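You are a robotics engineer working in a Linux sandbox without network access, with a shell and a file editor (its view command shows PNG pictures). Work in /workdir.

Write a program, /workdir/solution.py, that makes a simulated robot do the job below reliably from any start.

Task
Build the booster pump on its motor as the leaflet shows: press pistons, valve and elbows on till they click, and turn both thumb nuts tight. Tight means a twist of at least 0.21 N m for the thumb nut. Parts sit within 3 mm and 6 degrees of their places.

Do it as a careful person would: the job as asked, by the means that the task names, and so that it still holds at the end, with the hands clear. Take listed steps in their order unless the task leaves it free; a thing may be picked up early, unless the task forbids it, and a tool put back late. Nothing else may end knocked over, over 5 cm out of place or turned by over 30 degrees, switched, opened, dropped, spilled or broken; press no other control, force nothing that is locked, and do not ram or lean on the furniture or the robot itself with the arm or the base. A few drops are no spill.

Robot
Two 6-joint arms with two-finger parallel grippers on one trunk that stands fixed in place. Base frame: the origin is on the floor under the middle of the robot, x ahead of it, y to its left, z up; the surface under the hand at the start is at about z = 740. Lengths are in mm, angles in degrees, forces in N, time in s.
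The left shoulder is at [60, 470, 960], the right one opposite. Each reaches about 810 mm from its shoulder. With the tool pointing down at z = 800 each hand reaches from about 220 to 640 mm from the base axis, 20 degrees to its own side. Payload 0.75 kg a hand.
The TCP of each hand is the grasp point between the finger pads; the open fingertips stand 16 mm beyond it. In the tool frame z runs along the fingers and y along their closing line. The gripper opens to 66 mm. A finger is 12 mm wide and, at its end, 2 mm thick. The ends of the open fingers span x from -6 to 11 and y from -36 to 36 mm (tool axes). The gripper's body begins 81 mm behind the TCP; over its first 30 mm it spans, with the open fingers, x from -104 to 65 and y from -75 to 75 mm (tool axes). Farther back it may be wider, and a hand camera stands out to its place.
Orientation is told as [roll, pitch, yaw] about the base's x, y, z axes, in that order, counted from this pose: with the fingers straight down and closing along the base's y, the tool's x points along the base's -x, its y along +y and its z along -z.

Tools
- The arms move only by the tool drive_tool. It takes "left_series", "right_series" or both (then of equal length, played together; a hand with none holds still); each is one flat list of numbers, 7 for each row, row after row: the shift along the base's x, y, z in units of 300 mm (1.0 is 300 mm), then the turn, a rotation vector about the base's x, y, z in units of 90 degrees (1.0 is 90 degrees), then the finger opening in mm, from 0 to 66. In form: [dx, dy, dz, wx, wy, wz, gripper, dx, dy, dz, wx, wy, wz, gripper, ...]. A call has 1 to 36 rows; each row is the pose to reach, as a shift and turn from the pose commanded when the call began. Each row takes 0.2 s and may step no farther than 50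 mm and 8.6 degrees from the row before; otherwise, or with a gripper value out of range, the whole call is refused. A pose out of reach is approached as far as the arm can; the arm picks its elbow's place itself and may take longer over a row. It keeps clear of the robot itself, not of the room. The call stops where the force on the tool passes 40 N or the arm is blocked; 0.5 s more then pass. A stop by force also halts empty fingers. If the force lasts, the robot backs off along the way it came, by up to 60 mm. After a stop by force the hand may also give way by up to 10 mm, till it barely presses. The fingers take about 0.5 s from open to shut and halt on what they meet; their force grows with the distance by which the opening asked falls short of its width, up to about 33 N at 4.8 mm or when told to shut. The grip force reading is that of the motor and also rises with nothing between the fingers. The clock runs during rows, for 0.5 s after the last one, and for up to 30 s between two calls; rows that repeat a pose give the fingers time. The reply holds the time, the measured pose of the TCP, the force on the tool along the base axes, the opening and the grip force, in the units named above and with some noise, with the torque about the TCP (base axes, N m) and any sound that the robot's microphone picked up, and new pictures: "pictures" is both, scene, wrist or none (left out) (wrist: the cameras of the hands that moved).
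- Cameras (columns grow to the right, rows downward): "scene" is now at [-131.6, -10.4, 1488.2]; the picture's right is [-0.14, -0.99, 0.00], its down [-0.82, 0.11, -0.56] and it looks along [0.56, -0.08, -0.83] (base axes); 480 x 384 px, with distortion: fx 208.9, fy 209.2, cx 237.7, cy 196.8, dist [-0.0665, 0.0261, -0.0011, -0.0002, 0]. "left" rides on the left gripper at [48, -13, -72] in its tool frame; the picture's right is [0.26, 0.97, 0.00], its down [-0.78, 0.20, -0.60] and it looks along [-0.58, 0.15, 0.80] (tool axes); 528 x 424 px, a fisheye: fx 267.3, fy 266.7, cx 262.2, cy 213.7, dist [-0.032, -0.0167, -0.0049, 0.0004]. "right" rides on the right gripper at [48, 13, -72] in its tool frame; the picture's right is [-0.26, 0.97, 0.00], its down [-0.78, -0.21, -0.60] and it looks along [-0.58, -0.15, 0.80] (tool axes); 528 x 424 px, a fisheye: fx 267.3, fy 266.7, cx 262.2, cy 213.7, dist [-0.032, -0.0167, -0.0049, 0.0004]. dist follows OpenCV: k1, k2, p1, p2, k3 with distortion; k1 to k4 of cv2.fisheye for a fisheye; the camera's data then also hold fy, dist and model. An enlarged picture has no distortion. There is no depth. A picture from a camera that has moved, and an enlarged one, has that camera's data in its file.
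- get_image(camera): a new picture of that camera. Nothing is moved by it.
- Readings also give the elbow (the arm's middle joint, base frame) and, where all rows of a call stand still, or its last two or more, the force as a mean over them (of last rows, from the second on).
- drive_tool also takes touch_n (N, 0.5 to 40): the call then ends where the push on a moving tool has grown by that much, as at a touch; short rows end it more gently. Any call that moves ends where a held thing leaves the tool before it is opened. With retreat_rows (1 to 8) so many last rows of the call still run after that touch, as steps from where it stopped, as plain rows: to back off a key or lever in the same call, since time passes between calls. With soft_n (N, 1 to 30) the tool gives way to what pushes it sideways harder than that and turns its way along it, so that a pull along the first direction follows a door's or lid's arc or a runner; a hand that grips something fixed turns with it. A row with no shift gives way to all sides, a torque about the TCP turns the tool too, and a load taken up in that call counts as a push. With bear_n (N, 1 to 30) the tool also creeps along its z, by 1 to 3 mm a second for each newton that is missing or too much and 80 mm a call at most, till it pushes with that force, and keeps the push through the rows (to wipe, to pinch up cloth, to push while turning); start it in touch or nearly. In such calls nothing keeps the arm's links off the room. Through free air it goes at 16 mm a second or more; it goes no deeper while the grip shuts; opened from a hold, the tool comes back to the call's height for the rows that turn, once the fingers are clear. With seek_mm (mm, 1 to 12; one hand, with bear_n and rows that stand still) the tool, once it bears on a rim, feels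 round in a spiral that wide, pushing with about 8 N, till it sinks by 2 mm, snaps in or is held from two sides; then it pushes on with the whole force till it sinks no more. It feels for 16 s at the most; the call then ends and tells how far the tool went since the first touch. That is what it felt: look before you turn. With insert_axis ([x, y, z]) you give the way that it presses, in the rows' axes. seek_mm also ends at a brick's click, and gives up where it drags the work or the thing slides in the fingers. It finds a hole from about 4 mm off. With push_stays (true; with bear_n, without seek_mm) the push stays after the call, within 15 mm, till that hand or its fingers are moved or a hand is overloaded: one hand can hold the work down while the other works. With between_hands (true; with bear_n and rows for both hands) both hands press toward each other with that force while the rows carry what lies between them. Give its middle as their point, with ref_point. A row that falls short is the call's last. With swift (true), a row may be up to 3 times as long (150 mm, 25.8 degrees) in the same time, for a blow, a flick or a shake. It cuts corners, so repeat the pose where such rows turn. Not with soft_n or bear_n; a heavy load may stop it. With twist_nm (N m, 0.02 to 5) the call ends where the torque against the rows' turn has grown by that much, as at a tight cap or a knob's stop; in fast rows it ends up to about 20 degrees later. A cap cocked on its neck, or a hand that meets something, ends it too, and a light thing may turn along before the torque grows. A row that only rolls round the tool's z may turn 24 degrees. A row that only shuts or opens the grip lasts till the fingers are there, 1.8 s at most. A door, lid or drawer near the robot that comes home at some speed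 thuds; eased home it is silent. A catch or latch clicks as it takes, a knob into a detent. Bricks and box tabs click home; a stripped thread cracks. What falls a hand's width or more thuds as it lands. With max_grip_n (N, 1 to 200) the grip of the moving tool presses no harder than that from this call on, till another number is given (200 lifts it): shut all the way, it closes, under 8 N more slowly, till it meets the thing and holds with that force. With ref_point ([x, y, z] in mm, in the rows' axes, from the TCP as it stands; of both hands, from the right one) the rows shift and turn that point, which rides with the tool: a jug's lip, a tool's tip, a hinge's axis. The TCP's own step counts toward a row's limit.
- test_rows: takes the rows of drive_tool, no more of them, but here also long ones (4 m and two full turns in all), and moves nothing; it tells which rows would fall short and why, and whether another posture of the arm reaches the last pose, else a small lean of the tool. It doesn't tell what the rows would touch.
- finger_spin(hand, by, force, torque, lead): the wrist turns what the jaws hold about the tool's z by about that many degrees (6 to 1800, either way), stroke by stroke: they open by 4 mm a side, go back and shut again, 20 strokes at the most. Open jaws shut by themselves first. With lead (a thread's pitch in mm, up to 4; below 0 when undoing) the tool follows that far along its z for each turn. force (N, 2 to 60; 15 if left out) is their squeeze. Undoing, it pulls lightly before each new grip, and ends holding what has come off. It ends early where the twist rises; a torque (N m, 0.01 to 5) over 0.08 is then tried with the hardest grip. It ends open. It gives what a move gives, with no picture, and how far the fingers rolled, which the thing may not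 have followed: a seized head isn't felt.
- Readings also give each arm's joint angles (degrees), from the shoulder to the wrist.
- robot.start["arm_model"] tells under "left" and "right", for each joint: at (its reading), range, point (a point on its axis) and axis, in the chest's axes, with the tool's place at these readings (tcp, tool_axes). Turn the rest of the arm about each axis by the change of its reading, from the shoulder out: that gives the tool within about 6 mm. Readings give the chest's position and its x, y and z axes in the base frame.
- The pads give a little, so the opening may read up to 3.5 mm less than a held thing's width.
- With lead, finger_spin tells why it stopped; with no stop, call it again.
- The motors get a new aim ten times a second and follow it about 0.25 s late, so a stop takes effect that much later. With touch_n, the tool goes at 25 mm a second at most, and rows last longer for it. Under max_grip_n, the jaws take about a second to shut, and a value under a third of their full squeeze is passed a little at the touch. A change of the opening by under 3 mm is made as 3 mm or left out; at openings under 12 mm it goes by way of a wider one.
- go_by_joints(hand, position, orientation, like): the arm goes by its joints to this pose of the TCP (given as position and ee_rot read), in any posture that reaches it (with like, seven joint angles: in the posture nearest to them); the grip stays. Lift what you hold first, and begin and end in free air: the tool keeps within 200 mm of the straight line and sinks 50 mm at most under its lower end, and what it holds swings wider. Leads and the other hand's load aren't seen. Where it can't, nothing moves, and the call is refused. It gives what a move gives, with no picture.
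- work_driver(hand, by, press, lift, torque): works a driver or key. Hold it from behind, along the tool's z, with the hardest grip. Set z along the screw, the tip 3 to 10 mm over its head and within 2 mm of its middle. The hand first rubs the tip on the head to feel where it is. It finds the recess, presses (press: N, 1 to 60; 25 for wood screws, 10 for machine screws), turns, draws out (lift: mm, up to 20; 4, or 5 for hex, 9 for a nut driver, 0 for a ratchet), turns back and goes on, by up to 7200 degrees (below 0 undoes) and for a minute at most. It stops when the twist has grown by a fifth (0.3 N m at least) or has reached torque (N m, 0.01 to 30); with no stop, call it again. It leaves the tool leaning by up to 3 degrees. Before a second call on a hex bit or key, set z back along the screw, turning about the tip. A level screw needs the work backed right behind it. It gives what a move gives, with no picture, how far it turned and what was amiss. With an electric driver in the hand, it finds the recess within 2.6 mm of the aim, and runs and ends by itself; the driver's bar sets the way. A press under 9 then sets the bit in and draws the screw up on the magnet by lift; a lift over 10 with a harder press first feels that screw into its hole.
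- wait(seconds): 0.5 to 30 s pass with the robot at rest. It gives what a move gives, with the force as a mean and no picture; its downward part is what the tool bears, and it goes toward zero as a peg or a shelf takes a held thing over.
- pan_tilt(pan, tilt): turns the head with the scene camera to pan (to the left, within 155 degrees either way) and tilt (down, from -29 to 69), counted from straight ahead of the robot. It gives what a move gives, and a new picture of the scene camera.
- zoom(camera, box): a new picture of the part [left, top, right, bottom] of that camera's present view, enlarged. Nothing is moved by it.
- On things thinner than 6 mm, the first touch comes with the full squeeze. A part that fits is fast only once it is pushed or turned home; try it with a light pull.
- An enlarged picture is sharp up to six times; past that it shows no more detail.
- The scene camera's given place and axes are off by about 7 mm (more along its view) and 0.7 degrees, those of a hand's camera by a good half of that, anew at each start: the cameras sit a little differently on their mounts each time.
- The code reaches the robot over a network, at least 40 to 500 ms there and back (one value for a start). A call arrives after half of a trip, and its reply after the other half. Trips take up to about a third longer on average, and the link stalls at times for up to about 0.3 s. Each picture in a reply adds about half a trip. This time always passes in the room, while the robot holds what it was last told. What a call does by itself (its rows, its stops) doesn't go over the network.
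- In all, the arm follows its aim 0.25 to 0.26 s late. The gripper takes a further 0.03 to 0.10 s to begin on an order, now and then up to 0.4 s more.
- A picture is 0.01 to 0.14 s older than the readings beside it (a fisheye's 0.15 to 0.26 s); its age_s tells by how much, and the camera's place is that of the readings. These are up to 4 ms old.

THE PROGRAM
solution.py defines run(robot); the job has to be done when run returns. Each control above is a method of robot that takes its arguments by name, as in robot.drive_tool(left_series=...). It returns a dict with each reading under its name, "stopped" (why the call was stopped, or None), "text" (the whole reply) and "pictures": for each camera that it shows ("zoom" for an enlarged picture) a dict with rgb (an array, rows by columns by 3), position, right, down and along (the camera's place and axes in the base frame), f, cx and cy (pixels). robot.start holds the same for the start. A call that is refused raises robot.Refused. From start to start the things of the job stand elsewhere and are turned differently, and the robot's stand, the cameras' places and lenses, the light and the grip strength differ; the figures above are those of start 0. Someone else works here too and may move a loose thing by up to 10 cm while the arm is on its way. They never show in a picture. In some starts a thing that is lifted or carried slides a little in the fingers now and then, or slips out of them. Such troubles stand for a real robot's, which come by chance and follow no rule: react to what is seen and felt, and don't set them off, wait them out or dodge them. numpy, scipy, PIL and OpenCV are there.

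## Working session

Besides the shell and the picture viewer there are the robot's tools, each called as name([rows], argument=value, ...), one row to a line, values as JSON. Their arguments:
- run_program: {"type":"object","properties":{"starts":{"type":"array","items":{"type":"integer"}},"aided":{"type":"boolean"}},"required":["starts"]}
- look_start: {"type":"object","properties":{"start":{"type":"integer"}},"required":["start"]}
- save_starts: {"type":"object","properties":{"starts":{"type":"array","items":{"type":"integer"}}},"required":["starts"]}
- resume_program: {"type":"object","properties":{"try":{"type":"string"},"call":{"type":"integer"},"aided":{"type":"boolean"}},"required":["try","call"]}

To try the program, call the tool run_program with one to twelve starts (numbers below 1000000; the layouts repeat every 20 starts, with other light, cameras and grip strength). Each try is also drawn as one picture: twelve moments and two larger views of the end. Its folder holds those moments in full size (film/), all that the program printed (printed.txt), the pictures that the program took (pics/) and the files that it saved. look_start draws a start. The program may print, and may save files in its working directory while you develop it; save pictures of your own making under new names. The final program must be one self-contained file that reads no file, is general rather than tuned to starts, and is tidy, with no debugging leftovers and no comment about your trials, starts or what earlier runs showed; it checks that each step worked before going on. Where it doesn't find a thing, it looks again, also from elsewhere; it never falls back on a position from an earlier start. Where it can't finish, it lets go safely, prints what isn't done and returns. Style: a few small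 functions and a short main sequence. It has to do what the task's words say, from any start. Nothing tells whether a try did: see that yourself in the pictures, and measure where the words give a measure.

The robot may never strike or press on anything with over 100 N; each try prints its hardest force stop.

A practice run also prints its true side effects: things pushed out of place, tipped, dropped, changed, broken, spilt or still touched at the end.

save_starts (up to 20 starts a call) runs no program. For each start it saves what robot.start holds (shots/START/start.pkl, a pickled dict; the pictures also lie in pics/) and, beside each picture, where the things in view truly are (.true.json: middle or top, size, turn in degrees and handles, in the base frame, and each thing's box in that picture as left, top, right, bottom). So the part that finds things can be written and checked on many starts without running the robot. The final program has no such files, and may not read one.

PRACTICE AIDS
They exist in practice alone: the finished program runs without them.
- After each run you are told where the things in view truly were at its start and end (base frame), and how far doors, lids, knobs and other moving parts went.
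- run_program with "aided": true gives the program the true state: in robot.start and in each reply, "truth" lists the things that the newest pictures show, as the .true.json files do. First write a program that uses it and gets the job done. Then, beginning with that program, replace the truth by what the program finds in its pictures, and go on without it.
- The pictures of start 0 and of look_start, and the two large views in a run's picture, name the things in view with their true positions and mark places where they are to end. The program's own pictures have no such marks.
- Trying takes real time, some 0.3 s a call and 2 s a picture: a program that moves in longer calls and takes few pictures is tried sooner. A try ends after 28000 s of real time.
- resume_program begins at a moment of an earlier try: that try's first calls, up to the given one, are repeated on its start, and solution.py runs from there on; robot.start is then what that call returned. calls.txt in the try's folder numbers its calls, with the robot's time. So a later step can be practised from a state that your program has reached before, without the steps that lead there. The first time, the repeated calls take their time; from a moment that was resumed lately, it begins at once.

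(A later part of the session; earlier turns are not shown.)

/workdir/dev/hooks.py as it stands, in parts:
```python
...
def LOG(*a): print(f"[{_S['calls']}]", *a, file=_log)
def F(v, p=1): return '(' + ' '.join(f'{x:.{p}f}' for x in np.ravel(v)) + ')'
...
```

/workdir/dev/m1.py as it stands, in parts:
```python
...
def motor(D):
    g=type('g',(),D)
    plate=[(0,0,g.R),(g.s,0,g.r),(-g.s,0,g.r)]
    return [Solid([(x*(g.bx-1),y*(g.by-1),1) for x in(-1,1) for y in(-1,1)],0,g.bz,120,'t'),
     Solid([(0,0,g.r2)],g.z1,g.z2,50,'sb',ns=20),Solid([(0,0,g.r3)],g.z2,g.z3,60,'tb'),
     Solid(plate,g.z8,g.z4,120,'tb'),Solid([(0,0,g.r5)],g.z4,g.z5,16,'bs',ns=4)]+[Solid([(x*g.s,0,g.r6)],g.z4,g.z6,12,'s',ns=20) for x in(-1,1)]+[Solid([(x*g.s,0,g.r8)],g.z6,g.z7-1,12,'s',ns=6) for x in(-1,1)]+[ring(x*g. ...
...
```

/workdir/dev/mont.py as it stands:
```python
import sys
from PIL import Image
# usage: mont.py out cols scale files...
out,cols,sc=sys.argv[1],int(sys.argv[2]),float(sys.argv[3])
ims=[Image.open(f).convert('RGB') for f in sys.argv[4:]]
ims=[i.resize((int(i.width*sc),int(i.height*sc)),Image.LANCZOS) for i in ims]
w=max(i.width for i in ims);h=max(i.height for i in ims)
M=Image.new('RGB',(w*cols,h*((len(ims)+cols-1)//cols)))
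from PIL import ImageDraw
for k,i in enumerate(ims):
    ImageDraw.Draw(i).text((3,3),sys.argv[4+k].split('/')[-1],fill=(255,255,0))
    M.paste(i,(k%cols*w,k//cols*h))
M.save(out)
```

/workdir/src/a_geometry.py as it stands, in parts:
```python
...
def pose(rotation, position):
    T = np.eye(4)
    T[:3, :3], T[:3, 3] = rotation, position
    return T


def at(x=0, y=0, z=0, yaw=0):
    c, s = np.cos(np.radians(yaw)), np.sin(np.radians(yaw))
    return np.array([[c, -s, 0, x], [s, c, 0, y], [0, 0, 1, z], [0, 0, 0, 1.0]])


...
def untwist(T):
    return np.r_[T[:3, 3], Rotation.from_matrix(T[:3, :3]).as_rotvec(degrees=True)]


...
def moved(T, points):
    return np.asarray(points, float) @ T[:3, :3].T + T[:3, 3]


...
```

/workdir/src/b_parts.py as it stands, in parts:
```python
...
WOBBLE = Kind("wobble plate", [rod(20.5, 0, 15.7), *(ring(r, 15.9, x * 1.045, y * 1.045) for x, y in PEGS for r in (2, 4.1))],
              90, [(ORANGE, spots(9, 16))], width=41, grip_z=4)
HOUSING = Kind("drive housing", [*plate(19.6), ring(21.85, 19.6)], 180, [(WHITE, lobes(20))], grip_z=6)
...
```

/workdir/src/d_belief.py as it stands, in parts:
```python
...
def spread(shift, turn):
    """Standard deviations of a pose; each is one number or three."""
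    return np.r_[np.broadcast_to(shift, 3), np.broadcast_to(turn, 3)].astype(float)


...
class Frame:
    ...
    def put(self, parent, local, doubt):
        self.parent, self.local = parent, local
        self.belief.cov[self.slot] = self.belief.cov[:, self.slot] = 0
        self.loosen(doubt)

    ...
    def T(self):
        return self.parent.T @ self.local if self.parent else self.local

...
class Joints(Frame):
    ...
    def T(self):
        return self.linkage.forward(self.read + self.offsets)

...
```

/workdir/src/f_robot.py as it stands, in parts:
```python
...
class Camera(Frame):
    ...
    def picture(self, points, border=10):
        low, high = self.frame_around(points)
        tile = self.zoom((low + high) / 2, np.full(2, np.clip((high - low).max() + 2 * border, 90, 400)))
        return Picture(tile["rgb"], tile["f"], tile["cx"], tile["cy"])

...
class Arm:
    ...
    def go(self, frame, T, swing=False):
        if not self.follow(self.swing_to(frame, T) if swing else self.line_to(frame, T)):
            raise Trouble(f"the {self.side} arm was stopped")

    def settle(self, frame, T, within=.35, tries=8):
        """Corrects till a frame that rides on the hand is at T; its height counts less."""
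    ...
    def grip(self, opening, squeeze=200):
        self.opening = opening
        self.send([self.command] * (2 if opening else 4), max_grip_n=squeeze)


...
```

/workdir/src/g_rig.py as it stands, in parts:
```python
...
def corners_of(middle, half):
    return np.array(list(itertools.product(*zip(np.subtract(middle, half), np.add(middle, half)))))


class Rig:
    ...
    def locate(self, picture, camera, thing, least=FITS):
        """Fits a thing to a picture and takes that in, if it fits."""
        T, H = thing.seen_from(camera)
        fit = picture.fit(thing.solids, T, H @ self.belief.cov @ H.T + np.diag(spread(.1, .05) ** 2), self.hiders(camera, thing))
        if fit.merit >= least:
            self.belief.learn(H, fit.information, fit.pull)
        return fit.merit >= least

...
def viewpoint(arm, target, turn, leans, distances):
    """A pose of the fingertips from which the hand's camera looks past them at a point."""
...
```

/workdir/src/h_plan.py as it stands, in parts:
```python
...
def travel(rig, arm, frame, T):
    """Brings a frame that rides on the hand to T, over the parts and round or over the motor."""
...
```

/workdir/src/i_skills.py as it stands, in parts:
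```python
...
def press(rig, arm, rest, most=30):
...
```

```bash
cd /workdir; cat src/h_plan.py src/i_skills.py src/z_main.py; cat dev/hooks.py dev/build.py dev/lib.py dev/ed.py
```

```text
# ---------------------------------------------------------------- planning

CLEAR_Z = FLANGE_Z + STUD_TIP + 20
LEANS = np.arange(0, 47, 5.)


def strain(arm, T):
    """How awkward a pose of the fingertips is for the arm; infinite where it is out of reach."""
    joints = arm.linkage.inverse(T @ inv(TIP)) - arm.joints.offsets
    if not within_limits(joints) or joints[2] < 27:
        return np.inf
    return (joints[3] / 70) ** 2 + (joints[5] / 130) ** 2 + (max(42 - joints[2], 0) / 12) ** 2 + (max(30 - joints[4], 0) / 10) ** 2


def clearance(T, opening, points):
    """How near the gripper comes to some points or the table, with its fingertips at T."""
    solids, near = gripper(opening), moved(inv(T), points)
    body = min(moved(T, solid.skin)[:, 2].min() for solid in solids[4:]) - TABLE_Z - TRAY_DEPTH - 8
    near = near[norm(near - [0, 0, -60], axis=1) < 150]
    return min([body] + [solid.distance(near).min() for solid in solids if len(near)])


def obstacles(rig, part):
    return np.vstack([moved(other.T, other.kind.skin) for other in rig.parts if other is not part])


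def cost(arm, T, rise, opening, points):
    """How badly the fingertips go to T from some way above it."""
    total = max(strain(arm, T), strain(arm, at(z=rise) @ T))
    if np.isfinite(total):
        room = clearance(T, opening, points)
        total += np.inf if room < .3 else 6 / room
    return total


def grip_pose(heading, lean, depth, contact=3.5):
    """The fingertips' pose in a part's frame, with their lowest corner at depth and their pads across its axis."""
    rim = np.vstack([np.linspace(FINGER[i], FINGER[j], 100) for i, j in ((4, 0), (0, 1), (1, 5))])
    rim = moved(leaning(0, lean), rim)
    ahead = rim[rim[:, 2] <= rim[:, 2].min() + contact, 0]
    return at(yaw=heading) @ at(-(ahead.min() + ahead.max()) / 2, 0, depth - rim[:, 2].min()) @ leaning(0, lean)


def turns(kind):
    """The turns after which a part is the same again."""
    return [at(yaw=yaw) for yaw in np.arange(0, 360, kind.period or 10)]


def best_turn(arm, kind, T, grip, rise, opening, points):
    """The cost and the pose of the easiest of a part's like poses."""
    return min(((cost(arm, T @ turn @ grip, rise, opening, points), T @ turn) for turn in turns(kind)), key=lambda each: each[0])


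def plan_grip(rig, arm, part, start, goal, depth):
    """The cost and the fingertips' pose in the part's frame of the best grip to bring it from start to goal."""
    kind, points, best = part.kind, obstacles(rig, part), (np.inf, None)
    for lean, heading in itertools.product(LEANS, kind.headings):
        grip = grip_pose(heading, lean, depth)
        total, turned = best_turn(arm, kind, start, grip, 60, kind.ajar + 5, points)
        total += (lean / 30) ** 2 + (wrap(heading, 90) / 25) ** 2 * (kind.period > 90)
        if total < best[0]:
            total += best_turn(arm, kind, goal, grip, max(CLEAR_Z + 10 - goal[2, 3], 30) if goal[2, 3] > 800 else 50, kind.ajar, points)[0]
            best = min(best, (total, inv(start) @ turned @ grip), key=lambda each: each[0])
    return best


def travel(rig, arm, frame, T):
    """Brings a frame that rides on the hand to T, over the parts and round or over the motor."""
    def floor(place):
        away = norm(place[:2] - rig.motor.T[:2, 3]) if rig.motor else np.inf
        return np.interp(away, (135, 230), (CLEAR_Z, TABLE_Z + 62))

    start = frame.T
    if start[2, 3] < floor(start[:3, 3]) - 8:
        arm.go(frame, at(z=floor(start[:3, 3]) - start[2, 3]) @ start)
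    start, over = frame.T, at(z=max(floor(T[:3, 3]) - T[2, 3], 0)) @ T
    on_hand, path = inv(arm.joints.T) @ start, []
    for joints in arm.swing_to(frame, over):
        there = arm.linkage.forward(joints + arm.joints.offsets) @ on_hand
        path.append(arm.joints_for(frame, at(z=max(floor(there[:3, 3]) - there[2, 3], 0)) @ there))
    if not arm.follow(path):
        raise Trouble(f"the {arm.side} arm was stopped")
    if over[2, 3] > T[2, 3]:
        arm.go(frame, T)


def park(rig, arm):
    travel(rig, arm, arm.fingers, at(380, arm.linkage.shoulder[1], 990) @ leaning(0, 10))


def watch(rig, arm):
    """Puts a hand where its camera sees the top of the pump from the side."""
    T = viewpoint(arm, moved(rig.motor.T, [0, 0, 45]), 0, (38, 45, 52), (320, 360, 400, 450))
    if norm((T - arm.fingers.T)[:3, 3]) > 30:
        travel(rig, arm, arm.fingers, T)


# ---------------------------------------------------------------- picking and placing

def look_at(rig, camera, things, points, border=10):
    """Takes one picture of some points and fits some things to it; tells which of them fitted."""
    picture = camera.picture(points, border)
    return [rig.locate(picture, camera, thing, .4 if isinstance(thing, Fingers) else FITS) for thing in things]


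def around(rig, camera, part):
    half = part.kind.radius + 2 + 2 * rig.doubt(camera, part)
    return moved(part.T, np.vstack([np.c_[compass(45) * half, np.full(8, z)] for z in (0, part.kind.height)]))


def pick(rig, arm, part, grip):
    kind, fingers = part.kind, arm.fingers
    arm.opening = min(kind.ajar + 5, 66)
    travel(rig, arm, fingers, at(z=50 + kind.height / 2) @ part.T @ grip)
    if not look_at(rig, arm.camera, [part], around(rig, arm.camera, part))[0]:
        raise Trouble(f"the {kind.name} is not where it was")
    arm.go(fingers, at(z=kind.height - kind.grip_z + 12) @ part.T @ grip)
    tips = moved(fingers.T, corners_of((0, 0, -6), (6, arm.opening / 2 + 3, 6)))
    if not look_at(rig, arm.camera, [part, fingers], np.vstack([around(rig, arm.camera, part), tips]))[0]:
        raise Trouble(f"the {kind.name} is not where it was")
    arm.settle(fingers, at(z=kind.height - kind.grip_z + 5) @ part.T @ grip, .8)
    arm.go(fingers, at(z=3) @ part.T @ grip)
    arm.settle(fingers, part.T @ grip, .4)
    arm.grip(0, kind.squeeze)
    if abs(fingers.opening - kind.width + 1) > 3.5:
        raise Trouble(f"the {kind.name} is not between the fingers")
    part.ride_on(fingers)
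    part.loosen(spread(.8, 1.5))
    arm.held = part
    arm.go(part, at(z=45) @ part.T)


def measure(rig, arm, part, support, goal):
    """Looks with both hands at a held part and at its place."""
    points = np.vstack([moved(part.T, part.kind.skin), moved(goal, part.kind.skin)])
    points = corners_of((points.min(0) + points.max(0)) / 2, np.ptp(points, axis=0) / 2)
    things = [part, support] + [rig.motor] * (support is not rig.motor)
    pictures = [(each.camera, each.camera.picture(points, 15)) for each in (arm, rig.other(arm))]
    return [[rig.locate(picture, camera, thing) for thing in things] for camera, picture in pictures]


def place(rig, arm, part, support, seat, entry):
    kind = part.kind
    turn = inv(support.T @ seat) @ best_turn(arm, kind, support.T @ seat, inv(part.local), entry + 20, kind.ajar, obstacles(rig, part))[1]

    def goal(height):
        return at(z=height) @ support.T @ seat @ turn

    travel(rig, arm, part, goal(entry + 22))
    arm.settle(part, goal(entry + 12), 1.5)
    part.loosen(spread(1, 2))
    measure(rig, arm, part, support, goal(entry - kind.height))
    arm.settle(part, goal(entry + 5), .6)
    measure(rig, arm, part, support, goal(entry - kind.height))
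    arm.settle(part, goal(entry + 2.5))
    rest, height = arm.force, entry + 2.5
    end = max(0, 1 - kind.grip_z)
    while height > end - 1:
        height = max(height - (2 if height > entry - 5 else 5), end - 1)
        arm.follow(arm.line_to(part, goal(height)), free=False)
        if (arm.force - rest)[2] > 6:
            break
    return goal, rest


def release(rig, arm, part, support, T):
    arm.grip(part.kind.ajar)
    arm.held = None
    part.put(support, inv(support.T) @ T, spread((.6, .6, 1), (1, 1, 1)))
    arm.go(arm.fingers, at(z=30) @ arm.fingers.T)
    look_at(rig, arm.camera, [support, part], around(rig, arm.camera, part))


def press(rig, arm, rest, most=30):
    rig.heard = ""
    for want in (6, 10, 14, 18, 22, 26, most, most):
        J = arm.joints.T[:3, :3] @ arm.linkage.jacobian(arm.joints.read)[:3]
        torque = np.degrees(J.T @ (arm.force - rest - [0, 0, want])) / 1000
        arm.send([arm.command + torque / arm.STIFFNESS])
        if rig.heard:
            return True
    return False


def fit_part(rig, kind, support, seat, entry, clicks=False):
    part = next(p for p in rig.parts if p.kind is kind and p.parent is None)
    plans = [(*plan_grip(rig, arm, part, part.T, support.T @ seat, kind.grip_z), arm) for arm in rig.arms]
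    total, grip, arm = min(plans, key=lambda each: each[0])
    if grip is None:
        raise Trouble(f"no grip for the {kind.name}")
    watch(rig, rig.other(arm))
    pick(rig, arm, part, grip)
    goal, rest = place(rig, arm, part, support, seat, entry)
    if clicks:
        press(rig, arm, rest)
        arm.follow(arm.line_to(part, part.T), free=False)
    release(rig, arm, part, support, goal(0))
    return part


# ---------------------------------------------------------------- the job

def prepare(rig):
    for arm in rig.arms:
        park(rig, arm)
    survey(rig)
    for arm in rig.arms:
        calibrate(rig, arm)
        watch(rig, arm)
    if rig.label < 0:
        rig.motor.ride_on(None)
        A = carried(at(yaw=180))
        rig.motor.local = rig.motor.local @ at(yaw=180)
        rig.belief.cov[rig.motor.slot] = A @ rig.belief.cov[rig.motor.slot]
        rig.belief.cov[:, rig.motor.slot] = rig.belief.cov[:, rig.motor.slot] @ A.T


STEPS = [(BEARING, MOTOR, at(), 10.7), (WOBBLE, MOTOR, at(), 12), (HOUSING, MOTOR, at(), STUD_TIP),
         (DIAPHRAGM, MOTOR, at(z=20), STUD_TIP - 20), *((PISTON, DIAPHRAGM, at(x, y, 3), 6, True) for x, y in PEGS),
         (VALVE_PLATE, MOTOR, at(z=23), STUD_TIP - 23), (VALVE, VALVE_PLATE, at(z=15), 6, True),
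         (GASKET, MOTOR, at(z=38), STUD_TIP - 38), (HEAD, MOTOR, at(z=40), STUD_TIP - 40)]


def do_step(rig, kind, on, *more):
    fit_part(rig, kind, next(p for p in rig.parts if p.kind is on), *more)


def run(robot):
    rig = Rig(robot)
    prepare(rig)
    for step in STEPS:
        do_step(rig, *step)

# ================= dev hooks
import pickle, time, traceback, os, sys, io
np.set_printoptions(precision=2, suppress=True, linewidth=250)
CFG = dict(stop=99, resume=None, draw=True)
#CFG
_S = dict(calls=0, pic=None, n=0, clock=0, t0=time.time())
_log = open('log.txt', 'w', buffering=1)
def LOG(*a): print(f"[{_S['calls']}]", *a, file=_log)
def F(v, p=1): return '(' + ' '.join(f'{x:.{p}f}' for x in np.ravel(v)) + ')'
class Rec:
    def __init__(s, robot): s.r = robot; s.start = robot.start; s.Refused = robot.Refused; s.f = open('replies.pkl', 'wb'); s.dump('start', {}, robot.start)
    def dump(s, name, kw, o):
        o2 = dict(o); o2['pictures'] = {k: {**p, 'rgb': cv2.imencode('.png', np.asarray(p['rgb']), [cv2.IMWRITE_PNG_COMPRESSION, 1])[1]} for k, p in (o.get('pictures') or {}).items()}
        pickle.dump((name, kw, o2), s.f); s.f.flush()
    def __getattr__(s, name):
        def f(**kw):
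            o = getattr(s.r, name)(**kw); _S['calls'] += 1; _S['clock'] = o.get('clock', _S['clock']); s.dump(name, kw, o)
            if o.get('truth'): _S['truth'] = o['truth']
            if o.get('stopped'): LOG('STOPPED', o['stopped'])
            for k in o:
                if any(w in k for w in ('sound', 'reach', 'heard', 'short', 'micro')): LOG('KEY', k, o[k])
            for l in o['text'].split('\n'):
                if any(w in l for w in ('click', 'thud', 'crack', 'slid', 'left the')): LOG('TEXT', l)
            return o
        return f
def wrap_(owner, name, before=None, after=None):
    g = owner if isinstance(owner, dict) else None
    if g is not None and name not in g: return
    if g is None and not hasattr(owner, name): return
    orig = g[name] if g is not None else getattr(owner, name)
    def f(*a, **k):
        b = before(*a, **k) if before else None
        r = orig(*a, **k)
        if after: after(r, b, *a, **k)
        return r
    if g is not None: g[name] = f
    else: setattr(owner, name, f)
def nm(t): return t.kind.name if hasattr(t, 'kind') else type(t).__name__
def _flush():
    if _S['pic'] is not None and CFG['draw']: cv2.imwrite(f"fit_{_S['picn']:04d}.jpg", _S['im'][..., ::-1], [cv2.IMWRITE_JPEG_QUALITY, 88])
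def _overlay(pic, solids, T, others):
    if pic is not _S['pic']: _S['pic'] = pic; _S['picn'] = getattr(pic, 'number', _S['calls']); _S['im'] = pic.image.clip(0, 255).astype(np.uint8)
    P, t = pic.outline(solids, T, others)
    if len(P):
        uv, n = pic.project(P, t, T); close = max(1, .2 * pic.f / T[2, 3]); d, g = pic.nearest_edges(uv, n, 2 * close)
        for u, ok in zip(uv, (g > 0) & (abs(d) < close)): cv2.circle(_S['im'], tuple((u * 16).astype(int).tolist()), 16, (0, 255, 0) if ok else (255, 0, 0), -1, cv2.LINE_AA, 4)
    _flush(); return len(P)
wrap_(Picture, '__init__', after=lambda r, b, s, *a, **k: setattr(s, 'number', _S['calls']))
wrap_(Picture, 'fit', after=lambda r, b, s, solids, T, cov, others=(): _S.update(fit=(r, solids, T, cov, others)))
def _loc(r, b, rig, pic, cam, thing, *a, **k):
    if 'fit' not in _S: return
    fit, solids, T, cov, others = _S.pop('fit'); n = _overlay(pic, solids, fit.T, others)
    d = untwist(inv(T) @ fit.T); d[:3] = thing.T[:3, :3] @ d[:3]
    LOG(f"  fit p{pic.number} {cam.name:5} {nm(thing):13} {'ok ' if r else 'BAD'} sh {fit.share:.2f} me {fit.merit:.2f} n {n} d", F(d), 'sd', F(np.sqrt(np.diag(cov))), f'{time.time() - b:.1f}s')
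wrap_(Rig, 'locate', before=lambda *a, **k: time.time(), after=_loc)
def _line(r, b, arm, frame, T, *a, **k): _S['aim'] = (frame, T)
wrap_(Arm, 'line_to', after=_line); wrap_(Arm, 'swing_to', after=_line)
def _send(r, b, arm, aims, **k):
    s = ''
    if _S.get('aim'):
        fr, T = _S.pop('aim'); s = f"{nm(fr)} to {F(T[:3, 3])} err {F((fr.T - T)[:3, 3])} rot {F(untwist(fr.T @ inv(T))[3:])}"
    else: s = f"tips {F(arm.fingers.T[:3, 3])}"
    LOG(f"{arm.side[0].upper()} t{_S['clock']:.0f} n{len(aims)}", s, 'F', F(arm.force), 'M', F(arm.torque, 2), f'g {arm.fingers.opening}', 'q', F(arm.joints.read, 0), k or '')
wrap_(Arm, 'send', after=_send)
G = globals()
wrap_(G, 'plan_grip', after=lambda r, b, rig, arm, part, *a, **k: LOG('plan', arm.side, nm(part), f'{r[0]:.1f}', '' if r[1] is None else f'lean {180 - tilt_of(r[1]):.0f}'))
wrap_(G, 'calibrate', after=lambda r, b, rig, arm: LOG('offsets', F(arm.joints.offsets, 2), 'label', rig.label, 'motor', F(untwist(rig.motor.T), 1)))
for _n in 'pick place release press measure travel'.split():
    wrap_(G, _n, before=lambda *a, _n=_n, **k: LOG('--', _n) if _n != 'travel' else None)
class _P(pickle.Pickler):
    def persistent_id(s, o):
        if isinstance(o, Rec): return 'robot'
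        if isinstance(o, Kind): return 'K' + o.name
        if isinstance(o, type) and G.get(o.__name__) is o and o.__module__ == Rig.__module__: return 'C' + o.__name__
        if isinstance(o, list):
            for k in G.values():
                if isinstance(k, Kind) and k.solids is o: return 'S' + k.name
class _U(pickle.Unpickler):
    def persistent_load(s, i):
        if i == 'robot': return s.robot
        if i[0] == 'C': return G[i[1:]]
        k = next(k for k in G.values() if isinstance(k, Kind) and k.name == i[1:]); return k if i[0] == 'K' else k.solids
def checkpoint(rig, i):
    if getattr(rig, 'overview', None) is not None: rig.overview.maps = {}
    with open(f'state_{i}.pkl', 'wb') as f: _P(f).dump((rig, _S['calls']))
    LOG(f'==== checkpoint {i} real {time.time() - _S["t0"]:.0f}s')
    for p in rig.parts:
        if p.parent is not None or p is rig.motor: LOG('     ', nm(p), F(untwist(inv(rig.motor.T) @ p.T if p is not rig.motor else p.T)))
def run(robot):
    robot = Rec(robot)
    try:
        if CFG['resume']:
            u = _U(open(f"/workdir/runs/{CFG['resume'][0]}/state_{CFG['resume'][1]}.pkl", 'rb')); u.robot = robot; rig, _S['calls'] = u.load(); first = CFG['resume'][1]
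        else:
            rig = Rig(robot); prepare(rig); first = 0
        _S['rig'] = rig
        for i in range(first, len(STEPS) + 1):
            checkpoint(rig, i)
            if i >= min(CFG['stop'], len(STEPS)): break
            LOG('==== step', i, STEPS[i][0].name); do_step(rig, *STEPS[i])
        if 'extra' in G: extra(rig)
    except Exception as e:
        LOG(traceback.format_exc()); print('EXC', repr(e)[:300])
"""python3 dev/build.py final | dev [cfg python] [extra file]"""
import glob,sys
s=''.join(open(f).read().rstrip('\n')+'\n\n\n' for f in sorted(glob.glob('/workdir/src/*.py'))).rstrip('\n')+'\n'
if sys.argv[1]=='dev':
    s+=open('/workdir/dev/hooks.py').read().replace('#CFG','CFG.update(%s)'%(sys.argv[2] if len(sys.argv)>2 else ''))
    for f in sys.argv[3:]: s+=open(f).read()
compile(s,'solution.py','exec');open('/workdir/solution.py','w').write(s)
import glob,pickle,json,sys,time,os
from PIL import Image
for _f in sorted(glob.glob('/workdir/src/*.py')): exec(compile(open(_f).read(),_f,'exec'))
np.set_printoptions(precision=2,suppress=True,linewidth=200)
def loadpic(f):
    f=f.rsplit('.',1)[0];p=json.load(open(f+'.json'));p['rgb']=np.array(Image.open(f+'.png').convert('RGB'));return p
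def overlay(im,pic,solids,T,others=(),sc=1):
    P,t=pic.outline(solids,T,others)
    if not len(P): return
    uv,n=pic.project(P,t,T);close=max(1,.2*pic.f/T[2,3]);d,g=pic.nearest_edges(uv,n,2*close)
    for u,ok in zip(uv,(g>0)&(abs(d)<close)): cv2.circle(im,tuple((((u+.5)*sc-.5)*16).astype(int).tolist()),14,(0,255,0) if ok else (255,0,0),-1,cv2.LINE_AA,4)
def canvas(pic,sc=1): return cv2.resize(pic.image.clip(0,255).astype(np.uint8),None,fx=sc,fy=sc,interpolation=cv2.INTER_CUBIC)
def save(name,ims,cols):
    h=max(i.shape[0] for i in ims);w=max(i.shape[1] for i in ims);M=np.zeros((h*((len(ims)+cols-1)//cols),w*cols,3),np.uint8)
    for k,i in enumerate(ims): M[k//cols*h:k//cols*h+i.shape[0],k%cols*w:k%cols*w+i.shape[1]]=i
    cv2.imwrite(name,M[...,::-1])
KINDS=[MOTOR,BEARING,WOBBLE,HOUSING,DIAPHRAGM,PISTON,VALVE_PLATE,VALVE,GASKET,HEAD,NUT,ELBOW]
def truths(n): return json.load(open(f'/workdir/shots/{n%20}/pics/000_scene.true.json'))['things']
def sub(f,a,b,n=1):
    f='/workdir/'+f;s=open(f).read();assert a in s,(f,a);assert n==0 or s.count(a)==n,(f,a,s.count(a));open(f,'w').write(s.replace(a,b))
def between(f,a,b,new):
    f='/workdir/'+f;s=open(f).read();i=s.index(a);j=s.index(b,i+1) if b else len(s);open(f,'w').write(s[:i]+new+s[j:])
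```

```bash
cd /workdir; python3 dev/mont.py /tmp/m.png 3 0.85 runs/009_start0/fit_{0072,0103,0104,0116,0140,0170}.jpg; ls runs/009_start0/pics | head; ls pics start0/pics
```

```text
000_left.json
000_left.png
000_right.json
000_right.png
000_scene.json
000_scene.png
004_zoom.json
004_zoom.png
005_zoom.json
005_zoom.png
pics:

start0/pics:
000_left.json
000_left.png
000_right.json
000_right.png
000_scene.json
000_scene.png
```

View /tmp/m.png

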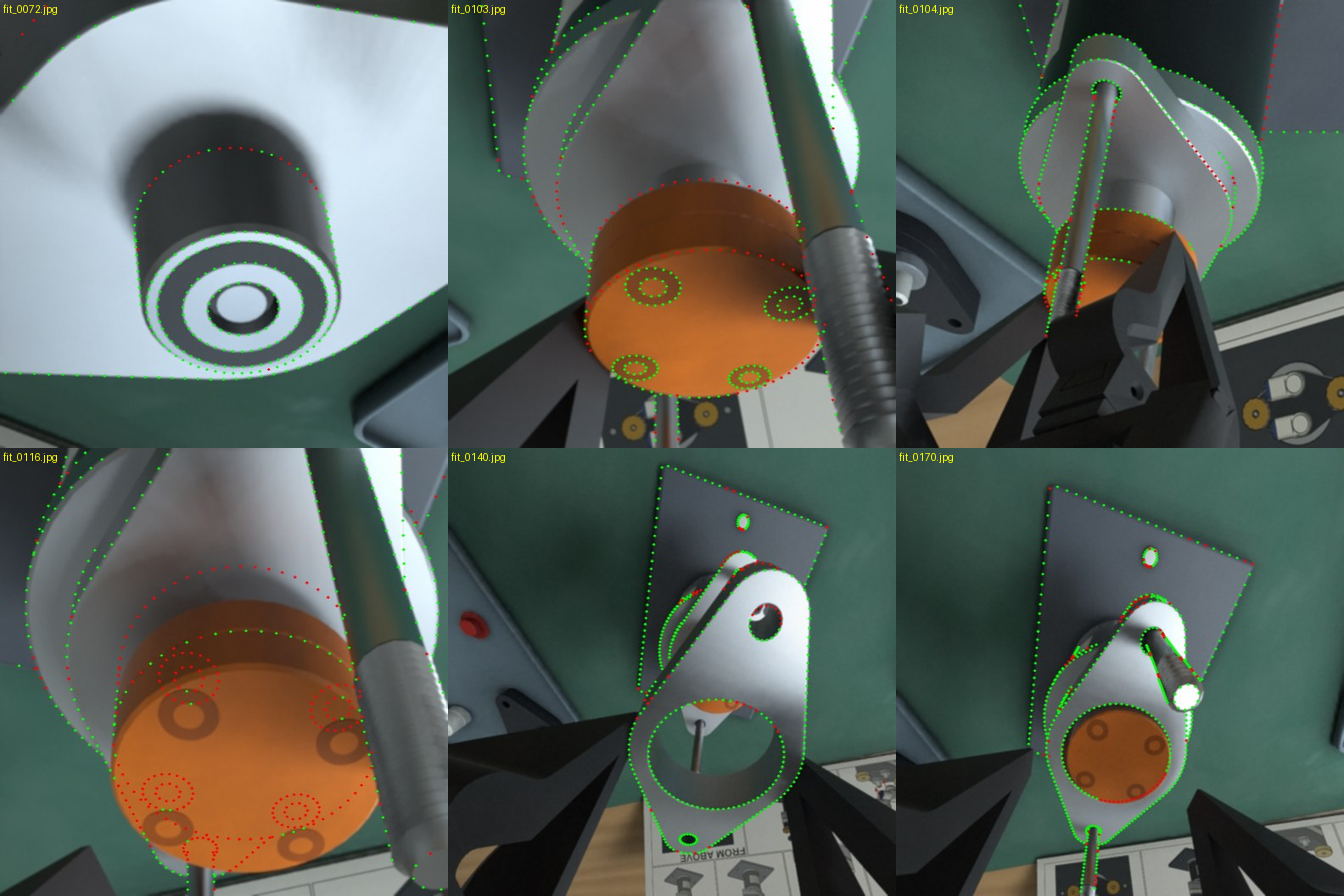

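```bash
cd /workdir; ls runs/009_start0/film; cat runs/009_start0/printed.txt | head -30; python3 -c "
from PIL import Image
im=Image.open('runs/009_start0/film.png');print(im.size)
"; cat shots/0/pics/000_scene.true.json | head -c 2500; ls dev; ls /tmp/*.png | head -50
```

```text
00_0s.png
01_45s.png
02_62s.png
03_83s.png
04_104s.png
05_121s.png
06_143s.png
07_159s.png
08_187s.png
09_223s.png
10_248s.png
11_287s.png
(1280, 1000)
{"time_s": 0.0, "things": [{"name": "pump motor", "centre": [400.0, 9.0, 832.0], "size": [160.0, 120.0, 185.0], "yaw": -31.0, "tilt": 0, "foot_top_z": [740.0, 925.0], "box": [197, 157, 237, 213]}, {"name": "cam bearing", "centre": [345.0, -252.0, 750.0], "size": [24.0, 24.0, 12.0], "yaw": 2.0, "tilt": 0, "foot_top_z": [744.0, 756.0], "box": [276, 193, 283, 199]}, {"name": "wobble plate", "centre": [484.0, -285.0, 752.0], "size": [41.0, 41.0, 16.0], "yaw": 2.0, "tilt": 0, "foot_top_z": [744.0, 760.0], "box": [274, 166, 283, 175]}, {"name": "drive housing", "centre": [312.0, 335.0, 754.0], "size": [104.0, 56.0, 20.0], "yaw": 1.0, "tilt": 0, "foot_top_z": [744.0, 764.0], "box": [131, 207, 147, 232]}, {"name": "diaphragm", "centre": [314.0, 231.0, 756.0], "size": [104.0, 56.0, 9.0], "yaw": 1.0, "tilt": 0, "foot_top_z": [752.0, 761.0], "box": [158, 205, 172, 227]}, {"name": "valve plate", "centre": [438.0, 337.0, 754.0], "size": [104.0, 56.0, 20.0], "yaw": 1.0, "tilt": 0, "foot_top_z": [744.0, 764.0], "box": [135, 184, 149, 205]}, {"name": "head gasket", "centre": [440.0, 233.0, 753.0], "size": [104.0, 56.0, 2.0], "yaw": 1.0, "tilt": 0, "foot_top_z": [752.0, 754.0], "box": [159, 182, 173, 201]}, {"name": "pump head", "centre": [452.0, -212.0, 762.0], "size": [104.0, 56.0, 37.0], "yaw": 2.0, "tilt": 0, "foot_top_z": [744.0, 781.0], "box": [259, 168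, 272, 187]}, {"name": "piston", "centre": [293.0, -202.0, 749.0], "size": [14.0, 14.0, 10.0], "yaw": -88.0, "tilt": 0, "foot_top_z": [744.0, 754.0]}, {"name": "piston", "centre": [295.0, -254.0, 749.0], "size": [14.0, 14.0, 10.0], "yaw": -88.0, "tilt": 0, "foot_top_z": [744.0, 754.0]}, {"name": "piston", "centre": [297.0, -306.0, 749.0], "size": [14.0, 14.0, 10.0], "yaw": -88.0, "tilt": 0, "foot_top_z": [744.0, 754.0]}, {"name": "piston", "centre": [299.0, -358.0, 749.0], "size": [14.0, 14.0, 10.0], "yaw": -88.0, "tilt": 0, "foot_top_z": [744.0, 754.0]}, {"name": "outlet valve", "centre": [343.0, -200.0, 750.0], "size": [22.0, 22.0, 12.0], "yaw": -88.0, "tilt": 0, "foot_top_z": [744.0, 755.0]}, {"name": "thumb nut", "centre": [347.0, -304.0, 751.0], "size": [29.0, 29.0, 14.0], "yaw": 92.0, "tilt": 0, "foot_top_z": [744.0, 758.0], "box": [288, 191, 294, 197]}, {"name": "pump elbow", "centre": [410.0, -293.0, 761.0], "size": [38.0, 20.0, 34.0], "yaw": -88.0, "tilt": 0, "foot_top_z": [744.0, 778.0], "box": [280, 178, 290, 186]}, {"name": "thumb nut", "centre": [349.0, -356.0, 751.0], "size": [29.0, 29.0, 14.0], "yaw": 92an1.py
base0.py
base1.py
build.py
cal0.npy
ed.py
fits4.pkl
hooks.py
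k1.py
k2.py
k3.py
kin0.py
lib.py
m1.py
m2.py
m3.py
m4.py
m5.py
m6.py
m7.py
mont.py
motorD.pkl
v1.py
v2.py
vis0.py
/tmp/a.png
/tmp/all.png
/tmp/b.png
/tmp/m.png
/tmp/m1.png
/tmp/m12.png
/tmp/m17.png
/tmp/m19.png
/tmp/m2.png
/tmp/m5.png
/tmp/m7.png
/tmp/m9.png
```

View /workdir/runs/009_start0/film.png

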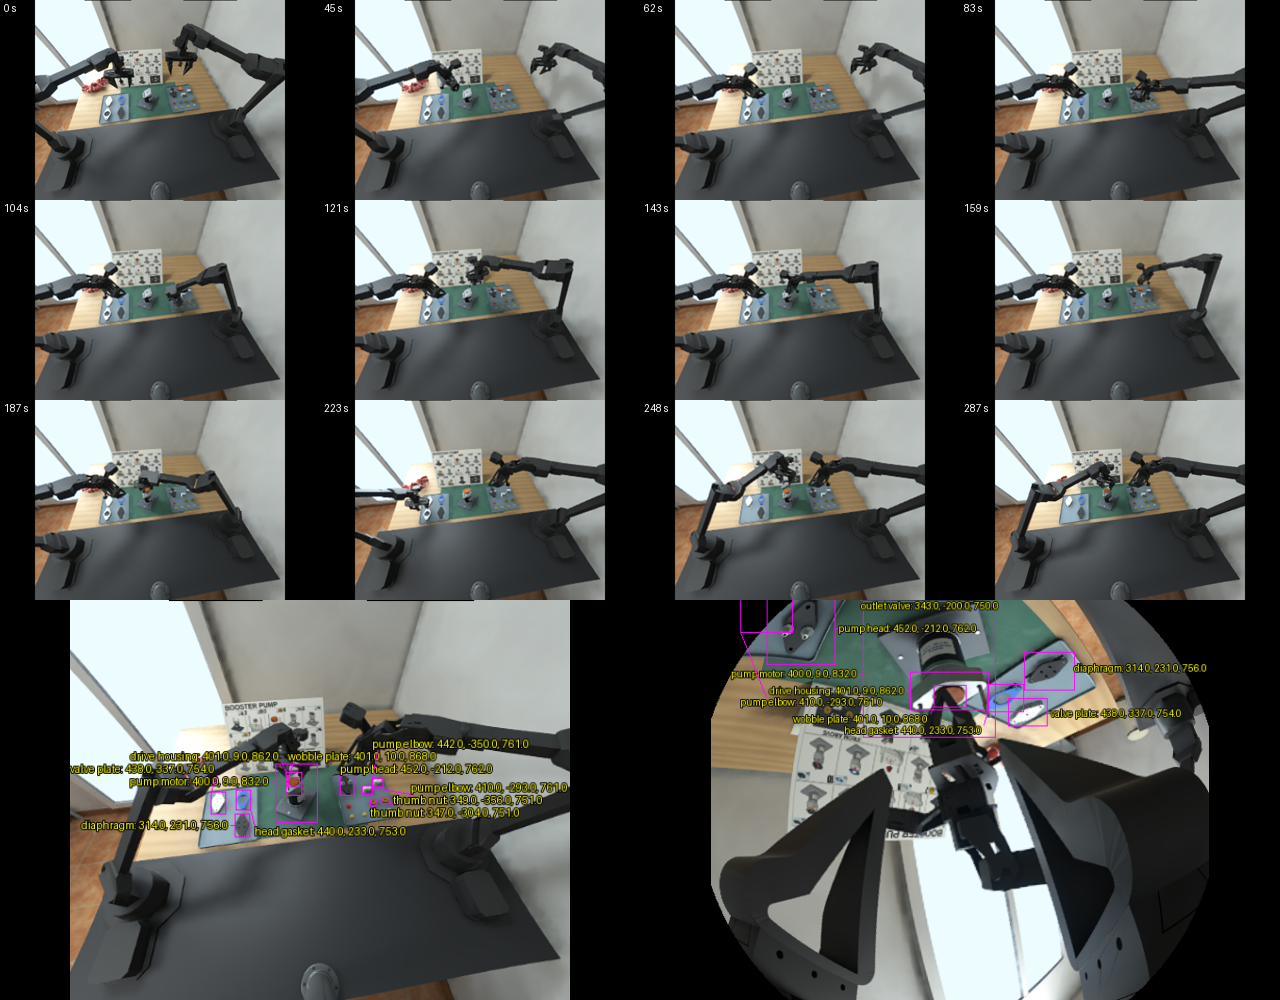

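```bash
cd /workdir; cat > dev/x1.py <<'E'
def snap(cam, pts, name, border=10):
    p = cam.picture(pts, border); cv2.imwrite(name + '.png', p.image.clip(0, 255).astype(np.uint8)[..., ::-1]); return p
def extra(rig):
    pts = moved(rig.motor.T, corners_of((0, 0, 15), (35, 35, 15)))
    for i, c in enumerate((rig.left.camera, rig.right.camera, rig.scene)): snap(c, pts, f'snap{i}', 2)
    a = rig.right
    travel(rig, a, a.fingers, viewpoint(a, moved(rig.motor.T, [0, 0, 20]), 0, (52, 60), (220, 250, 300)))
    p = snap(a.camera, pts, 'snap3', 2)
    for t in (rig.motor, *[q for q in rig.parts if q.kind is HOUSING]): rig.locate(p, a.camera, t)
    w = next(q for q in rig.parts if q.kind is WOBBLE); w.put(rig.motor, at(z=7, yaw=0), spread((.5, .5, 3), (2, 2, 2))); rig.locate(p, a.camera, w, .3)
    LOG('wobble', F(untwist(w.local), 2))
E
tail -3 runs/009_start0/calls.txt; python3 dev/build.py dev "stop=3,resume=('009_start0',3)" dev/x1.py
```

```text
168 284.5 s drive_tool
169 286.2 s drive_tool
170 286.5 s zoom
```

resume_program(try="009_start0", call=170)

```text
start 0: the program ran to its end; ended at 289 s after 3 calls; force stops 0; side effects: none; picture: runs/010_start0/film.png
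truly, at the start (base frame, mm): pump motor middle [400.0, 9.0, 832.0], turned -31.0 degrees; cam bearing middle [345.0, -252.0, 750.0], turned 2.0 degrees; wobble plate middle [484.0, -285.0, 752.0], turned 2.0 degrees; drive housing middle [312.0, 335.0, 754.0], turned 1.0 degrees; diaphragm middle [314.0, 231.0, 756.0], turned 1.0 degrees; valve plate middle [438.0, 337.0, 754.0], turned 1.0 degrees; head gasket middle [440.0, 233.0, 753.0], turned 1.0 degrees; pump head middle [452.0, -212.0, 762.0], turned 2.0 degrees; piston middle [293.0, -202.0, 749.0], turned -88.0 degrees; piston middle [295.0, -254.0, 749.0], turned -88.0 degrees; piston middle [297.0, -306.0, 749.0], turned -88.0 degrees; piston middle [299.0, -358.0, 749.0], turned -88.0 degrees; outlet valve middle [343.0, -200.0, 750.0], turned -88.0 degrees; thumb nut middle [347.0, -304.0, 751.0], turned 92.0 degrees; pump elbow middle [410.0, -293.0, 761.0], turned -88.0 degrees; thumb nut middle [349.0, -356.0, 751.0], turned 92.0 degrees
truly, at the end (base frame, mm): pump motor middle [400.0, 9.0, 832.0], turned -31.0 degrees; cam bearing middle [400.0, 10.0, 858.0], turned 134.0 degrees; wobble plate middle [401.0, 10.0, 868.0], turned -31.0 degrees; drive housing middle [401.0, 9.0, 862.0], turned -31.0 degrees; diaphragm middle [314.0, 231.0, 756.0], turned 1.0 degrees; valve plate middle [438.0, 337.0, 754.0], turned 1.0 degrees; head gasket middle [440.0, 233.0, 753.0], turned 1.0 degrees; pump head middle [452.0, -212.0, 762.0], turned 2.0 degrees; piston middle [293.0, -202.0, 749.0], turned -88.0 degrees; piston middle [295.0, -254.0, 749.0], turned -88.0 degrees; piston middle [297.0, -306.0, 749.0], turned -88.0 degrees; outlet valve middle [343.0, -200.0, 750.0], turned -88.0 degrees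; thumb nut middle [347.0, -304.0, 751.0], turned 92.0 degrees; pump elbow middle [410.0, -293.0, 761.0], turned -88.0 degrees; thumb nut middle [349.0, -356.0, 751.0], turned 92.0 degrees; pump elbow middle [442.0, -350.0, 761.0], turned -88.0 degrees
EXC Trouble('the right hand finds no place to look from')
```

```bash
cd /workdir; python3 dev/mont.py /tmp/m.png 3 0.85 runs/010_start0/snap*.png; cat runs/010_start0/log.txt | head
```

```text
[170] ==== checkpoint 3 real 268s
[170]       motor (404.0 15.2 851.3 0.0 -0.1 -30.8)
[170]       drive housing (0.5 -0.4 0.4 -0.3 -0.0 0.3)
[170]       wobble plate (0.0 0.0 -0.0 -0.0 -0.0 90.0)
[170]       cam bearing (-0.1 -0.1 0.4 0.1 -0.6 170.0)
[173] Traceback (most recent call last):
  File "solution.py", line 1267, in run
    if 'extra' in G: extra(rig)
                     ~~~~~^^^^^
  File "solution.py", line 1276, in extra
```

View /tmp/m.png

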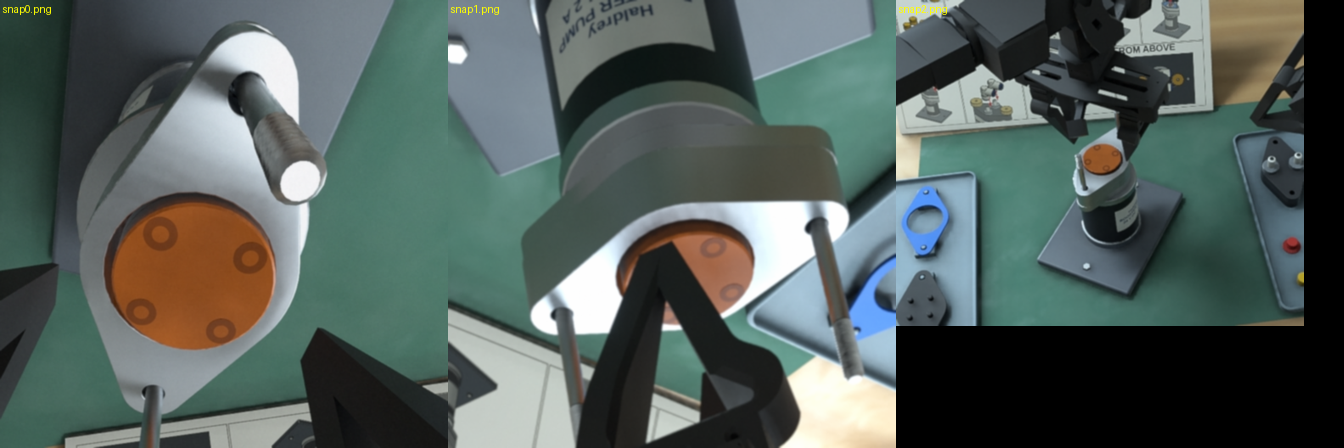

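```bash
cd /workdir; ls runs/002_start0 runs/002_start0/pics runs/003_start0 runs/003_start0/pics | head -100
```

```text
runs/002_start0:
calls.txt
film
film.png
pics
printed.txt
solution.py

runs/002_start0/pics:
000_left.json
000_left.png
000_right.json
000_right.png
000_scene.json
000_scene.png
003_zoom.json
003_zoom.png
004_zoom.json
004_zoom.png
006_zoom.json
006_zoom.png
007_zoom.json
007_zoom.png
008_zoom.json
008_zoom.png
009_zoom.json
009_zoom.png
010_zoom.json
010_zoom.png
011_zoom.json
011_zoom.png
012_left.json
012_left.png
014_left.json
014_left.png

runs/003_start0:
calls.txt
film
film.png
log.pkl
pics
printed.txt
solution.py

runs/003_start0/pics:
000_left.json
000_left.png
000_right.json
000_right.png
000_scene.json
000_scene.png
003_right.json
003_right.png
005_zoom.json
005_zoom.png
007_right.json
007_right.png
008_zoom.json
008_zoom.png
011_right.json
011_right.png
012_zoom.json
012_zoom.png
017_right.json
017_right.png
018_zoom.json
018_zoom.png
020_right.json
020_right.png
022_zoom.json
022_zoom.png
024_left.json
024_left.png
025_zoom.json
025_zoom.png
028_left.json
028_left.png
029_zoom.json
029_zoom.png
```

```bash
cd /workdir; python3 dev/mont.py /tmp/m.png 4 0.7 runs/002_start0/pics/0{03,04,06,07,08,09,10,11}_zoom.png
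```

```text
(no output)
```

View /tmp/m.png

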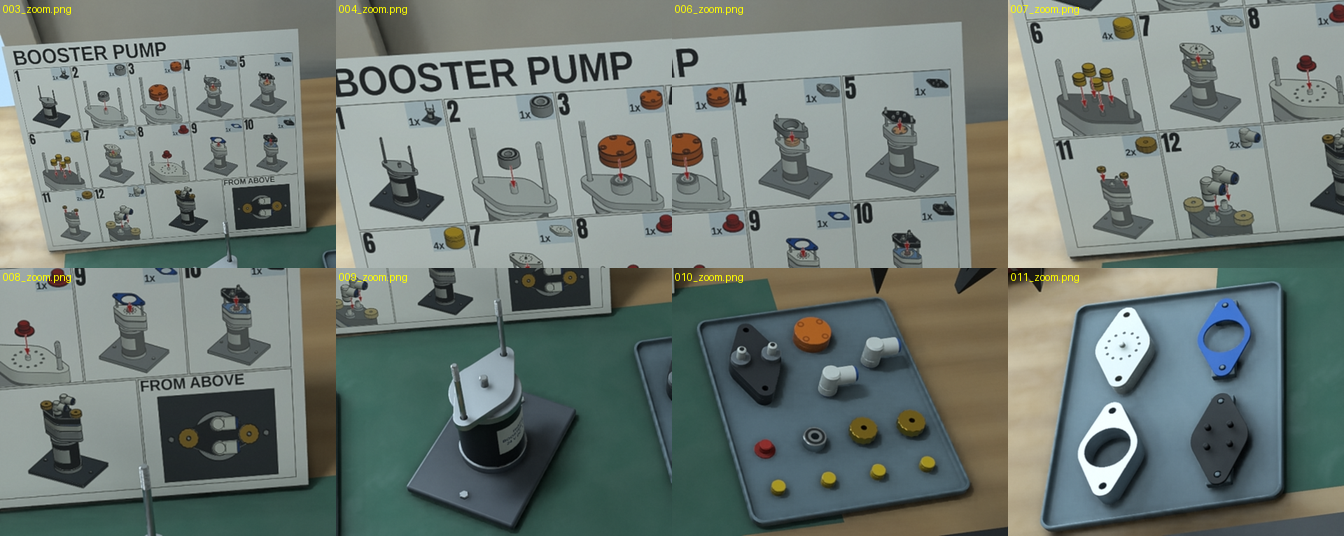

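```bash
cd /workdir; cat > dev/x0.py <<'E'
def snap(cam, pts, name, border=10):
    p = cam.picture(pts, border); cv2.imwrite(name + '.png', p.image.clip(0, 255).astype(np.uint8)[..., ::-1]); return p
def the(rig, kind, n=0): return [q for q in rig.parts if q.kind is kind][n]
E
cat > dev/x1.py <<'E'
def extra(rig):
    pts = moved(rig.motor.T, corners_of((0, 0, 15), (25, 25, 15)))
    a = rig.left; w = the(rig, WOBBLE)
    p = snap(a.camera, pts, 'snap0', 2)
    w.put(rig.motor, at(z=8, yaw=0), spread((.7, .7, 1), (2, 2, 2))); rig.locate(p, a.camera, the(rig, HOUSING)); rig.locate(p, a.camera, w, .3)
    LOG('wobble', F(untwist(w.local), 2))
    a.grip(0)
    R = pose(a.fingers.T[:3, :3], [0, 0, 0])
    def goal(h): return at(*moved(rig.motor.T, [0, 0, h])) @ R
    a.go(a.fingers, goal(32)); a.settle(a.fingers, goal(27), .6); rest = a.force
    a.go(a.fingers, goal(24))
    press(rig, a, rest, 30)
    a.go(a.fingers, goal(50)); a.grip(66)
    p = snap(a.camera, pts, 'snap1', 2); p = snap(rig.right.camera, pts, 'snap2', 2)
E
python3 dev/build.py dev "stop=3,resume=('009_start0',3)" dev/x0.py dev/x1.py
```

```text
(no output)
```

resume_program(try="009_start0", call=170)

```text
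start 0: the program ran to its end; ended at 310 s after 20 calls; force stops 0; side effects: none; picture: runs/011_start0/film.png
truly, at the start (base frame, mm): pump motor middle [400.0, 9.0, 832.0], turned -31.0 degrees; cam bearing middle [345.0, -252.0, 750.0], turned 2.0 degrees; wobble plate middle [484.0, -285.0, 752.0], turned 2.0 degrees; drive housing middle [312.0, 335.0, 754.0], turned 1.0 degrees; diaphragm middle [314.0, 231.0, 756.0], turned 1.0 degrees; valve plate middle [438.0, 337.0, 754.0], turned 1.0 degrees; head gasket middle [440.0, 233.0, 753.0], turned 1.0 degrees; pump head middle [452.0, -212.0, 762.0], turned 2.0 degrees; piston middle [293.0, -202.0, 749.0], turned -88.0 degrees; piston middle [295.0, -254.0, 749.0], turned -88.0 degrees; piston middle [297.0, -306.0, 749.0], turned -88.0 degrees; piston middle [299.0, -358.0, 749.0], turned -88.0 degrees; outlet valve middle [343.0, -200.0, 750.0], turned -88.0 degrees; thumb nut middle [347.0, -304.0, 751.0], turned 92.0 degrees; pump elbow middle [410.0, -293.0, 761.0], turned -88.0 degrees; thumb nut middle [349.0, -356.0, 751.0], turned 92.0 degrees
truly, at the end (base frame, mm): pump motor middle [400.0, 9.0, 832.0], turned -31.0 degrees; wobble plate middle [400.0, 10.0, 864.0], turned -31.0 degrees; drive housing middle [400.0, 9.0, 862.0], turned -31.0 degrees; diaphragm middle [314.0, 231.0, 756.0], turned 1.0 degrees; valve plate middle [438.0, 337.0, 754.0], turned 1.0 degrees; head gasket middle [440.0, 233.0, 753.0], turned 1.0 degrees; pump head middle [452.0, -212.0, 762.0], turned 2.0 degrees; piston middle [293.0, -202.0, 749.0], turned -88.0 degrees; piston middle [295.0, -254.0, 749.0], turned -88.0 degrees; piston middle [297.0, -306.0, 749.0], turned -88.0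 degrees; piston middle [299.0, -358.0, 749.0], turned -88.0 degrees; outlet valve middle [343.0, -200.0, 750.0], turned -88.0 degrees; thumb nut middle [347.0, -304.0, 751.0], turned 92.0 degrees; pump elbow middle [410.0, -293.0, 761.0], turned -88.0 degrees; thumb nut middle [349.0, -356.0, 751.0], turned 92.0 degrees; pump elbow middle [442.0, -350.0, 761.0], turned -88.0 degrees
```

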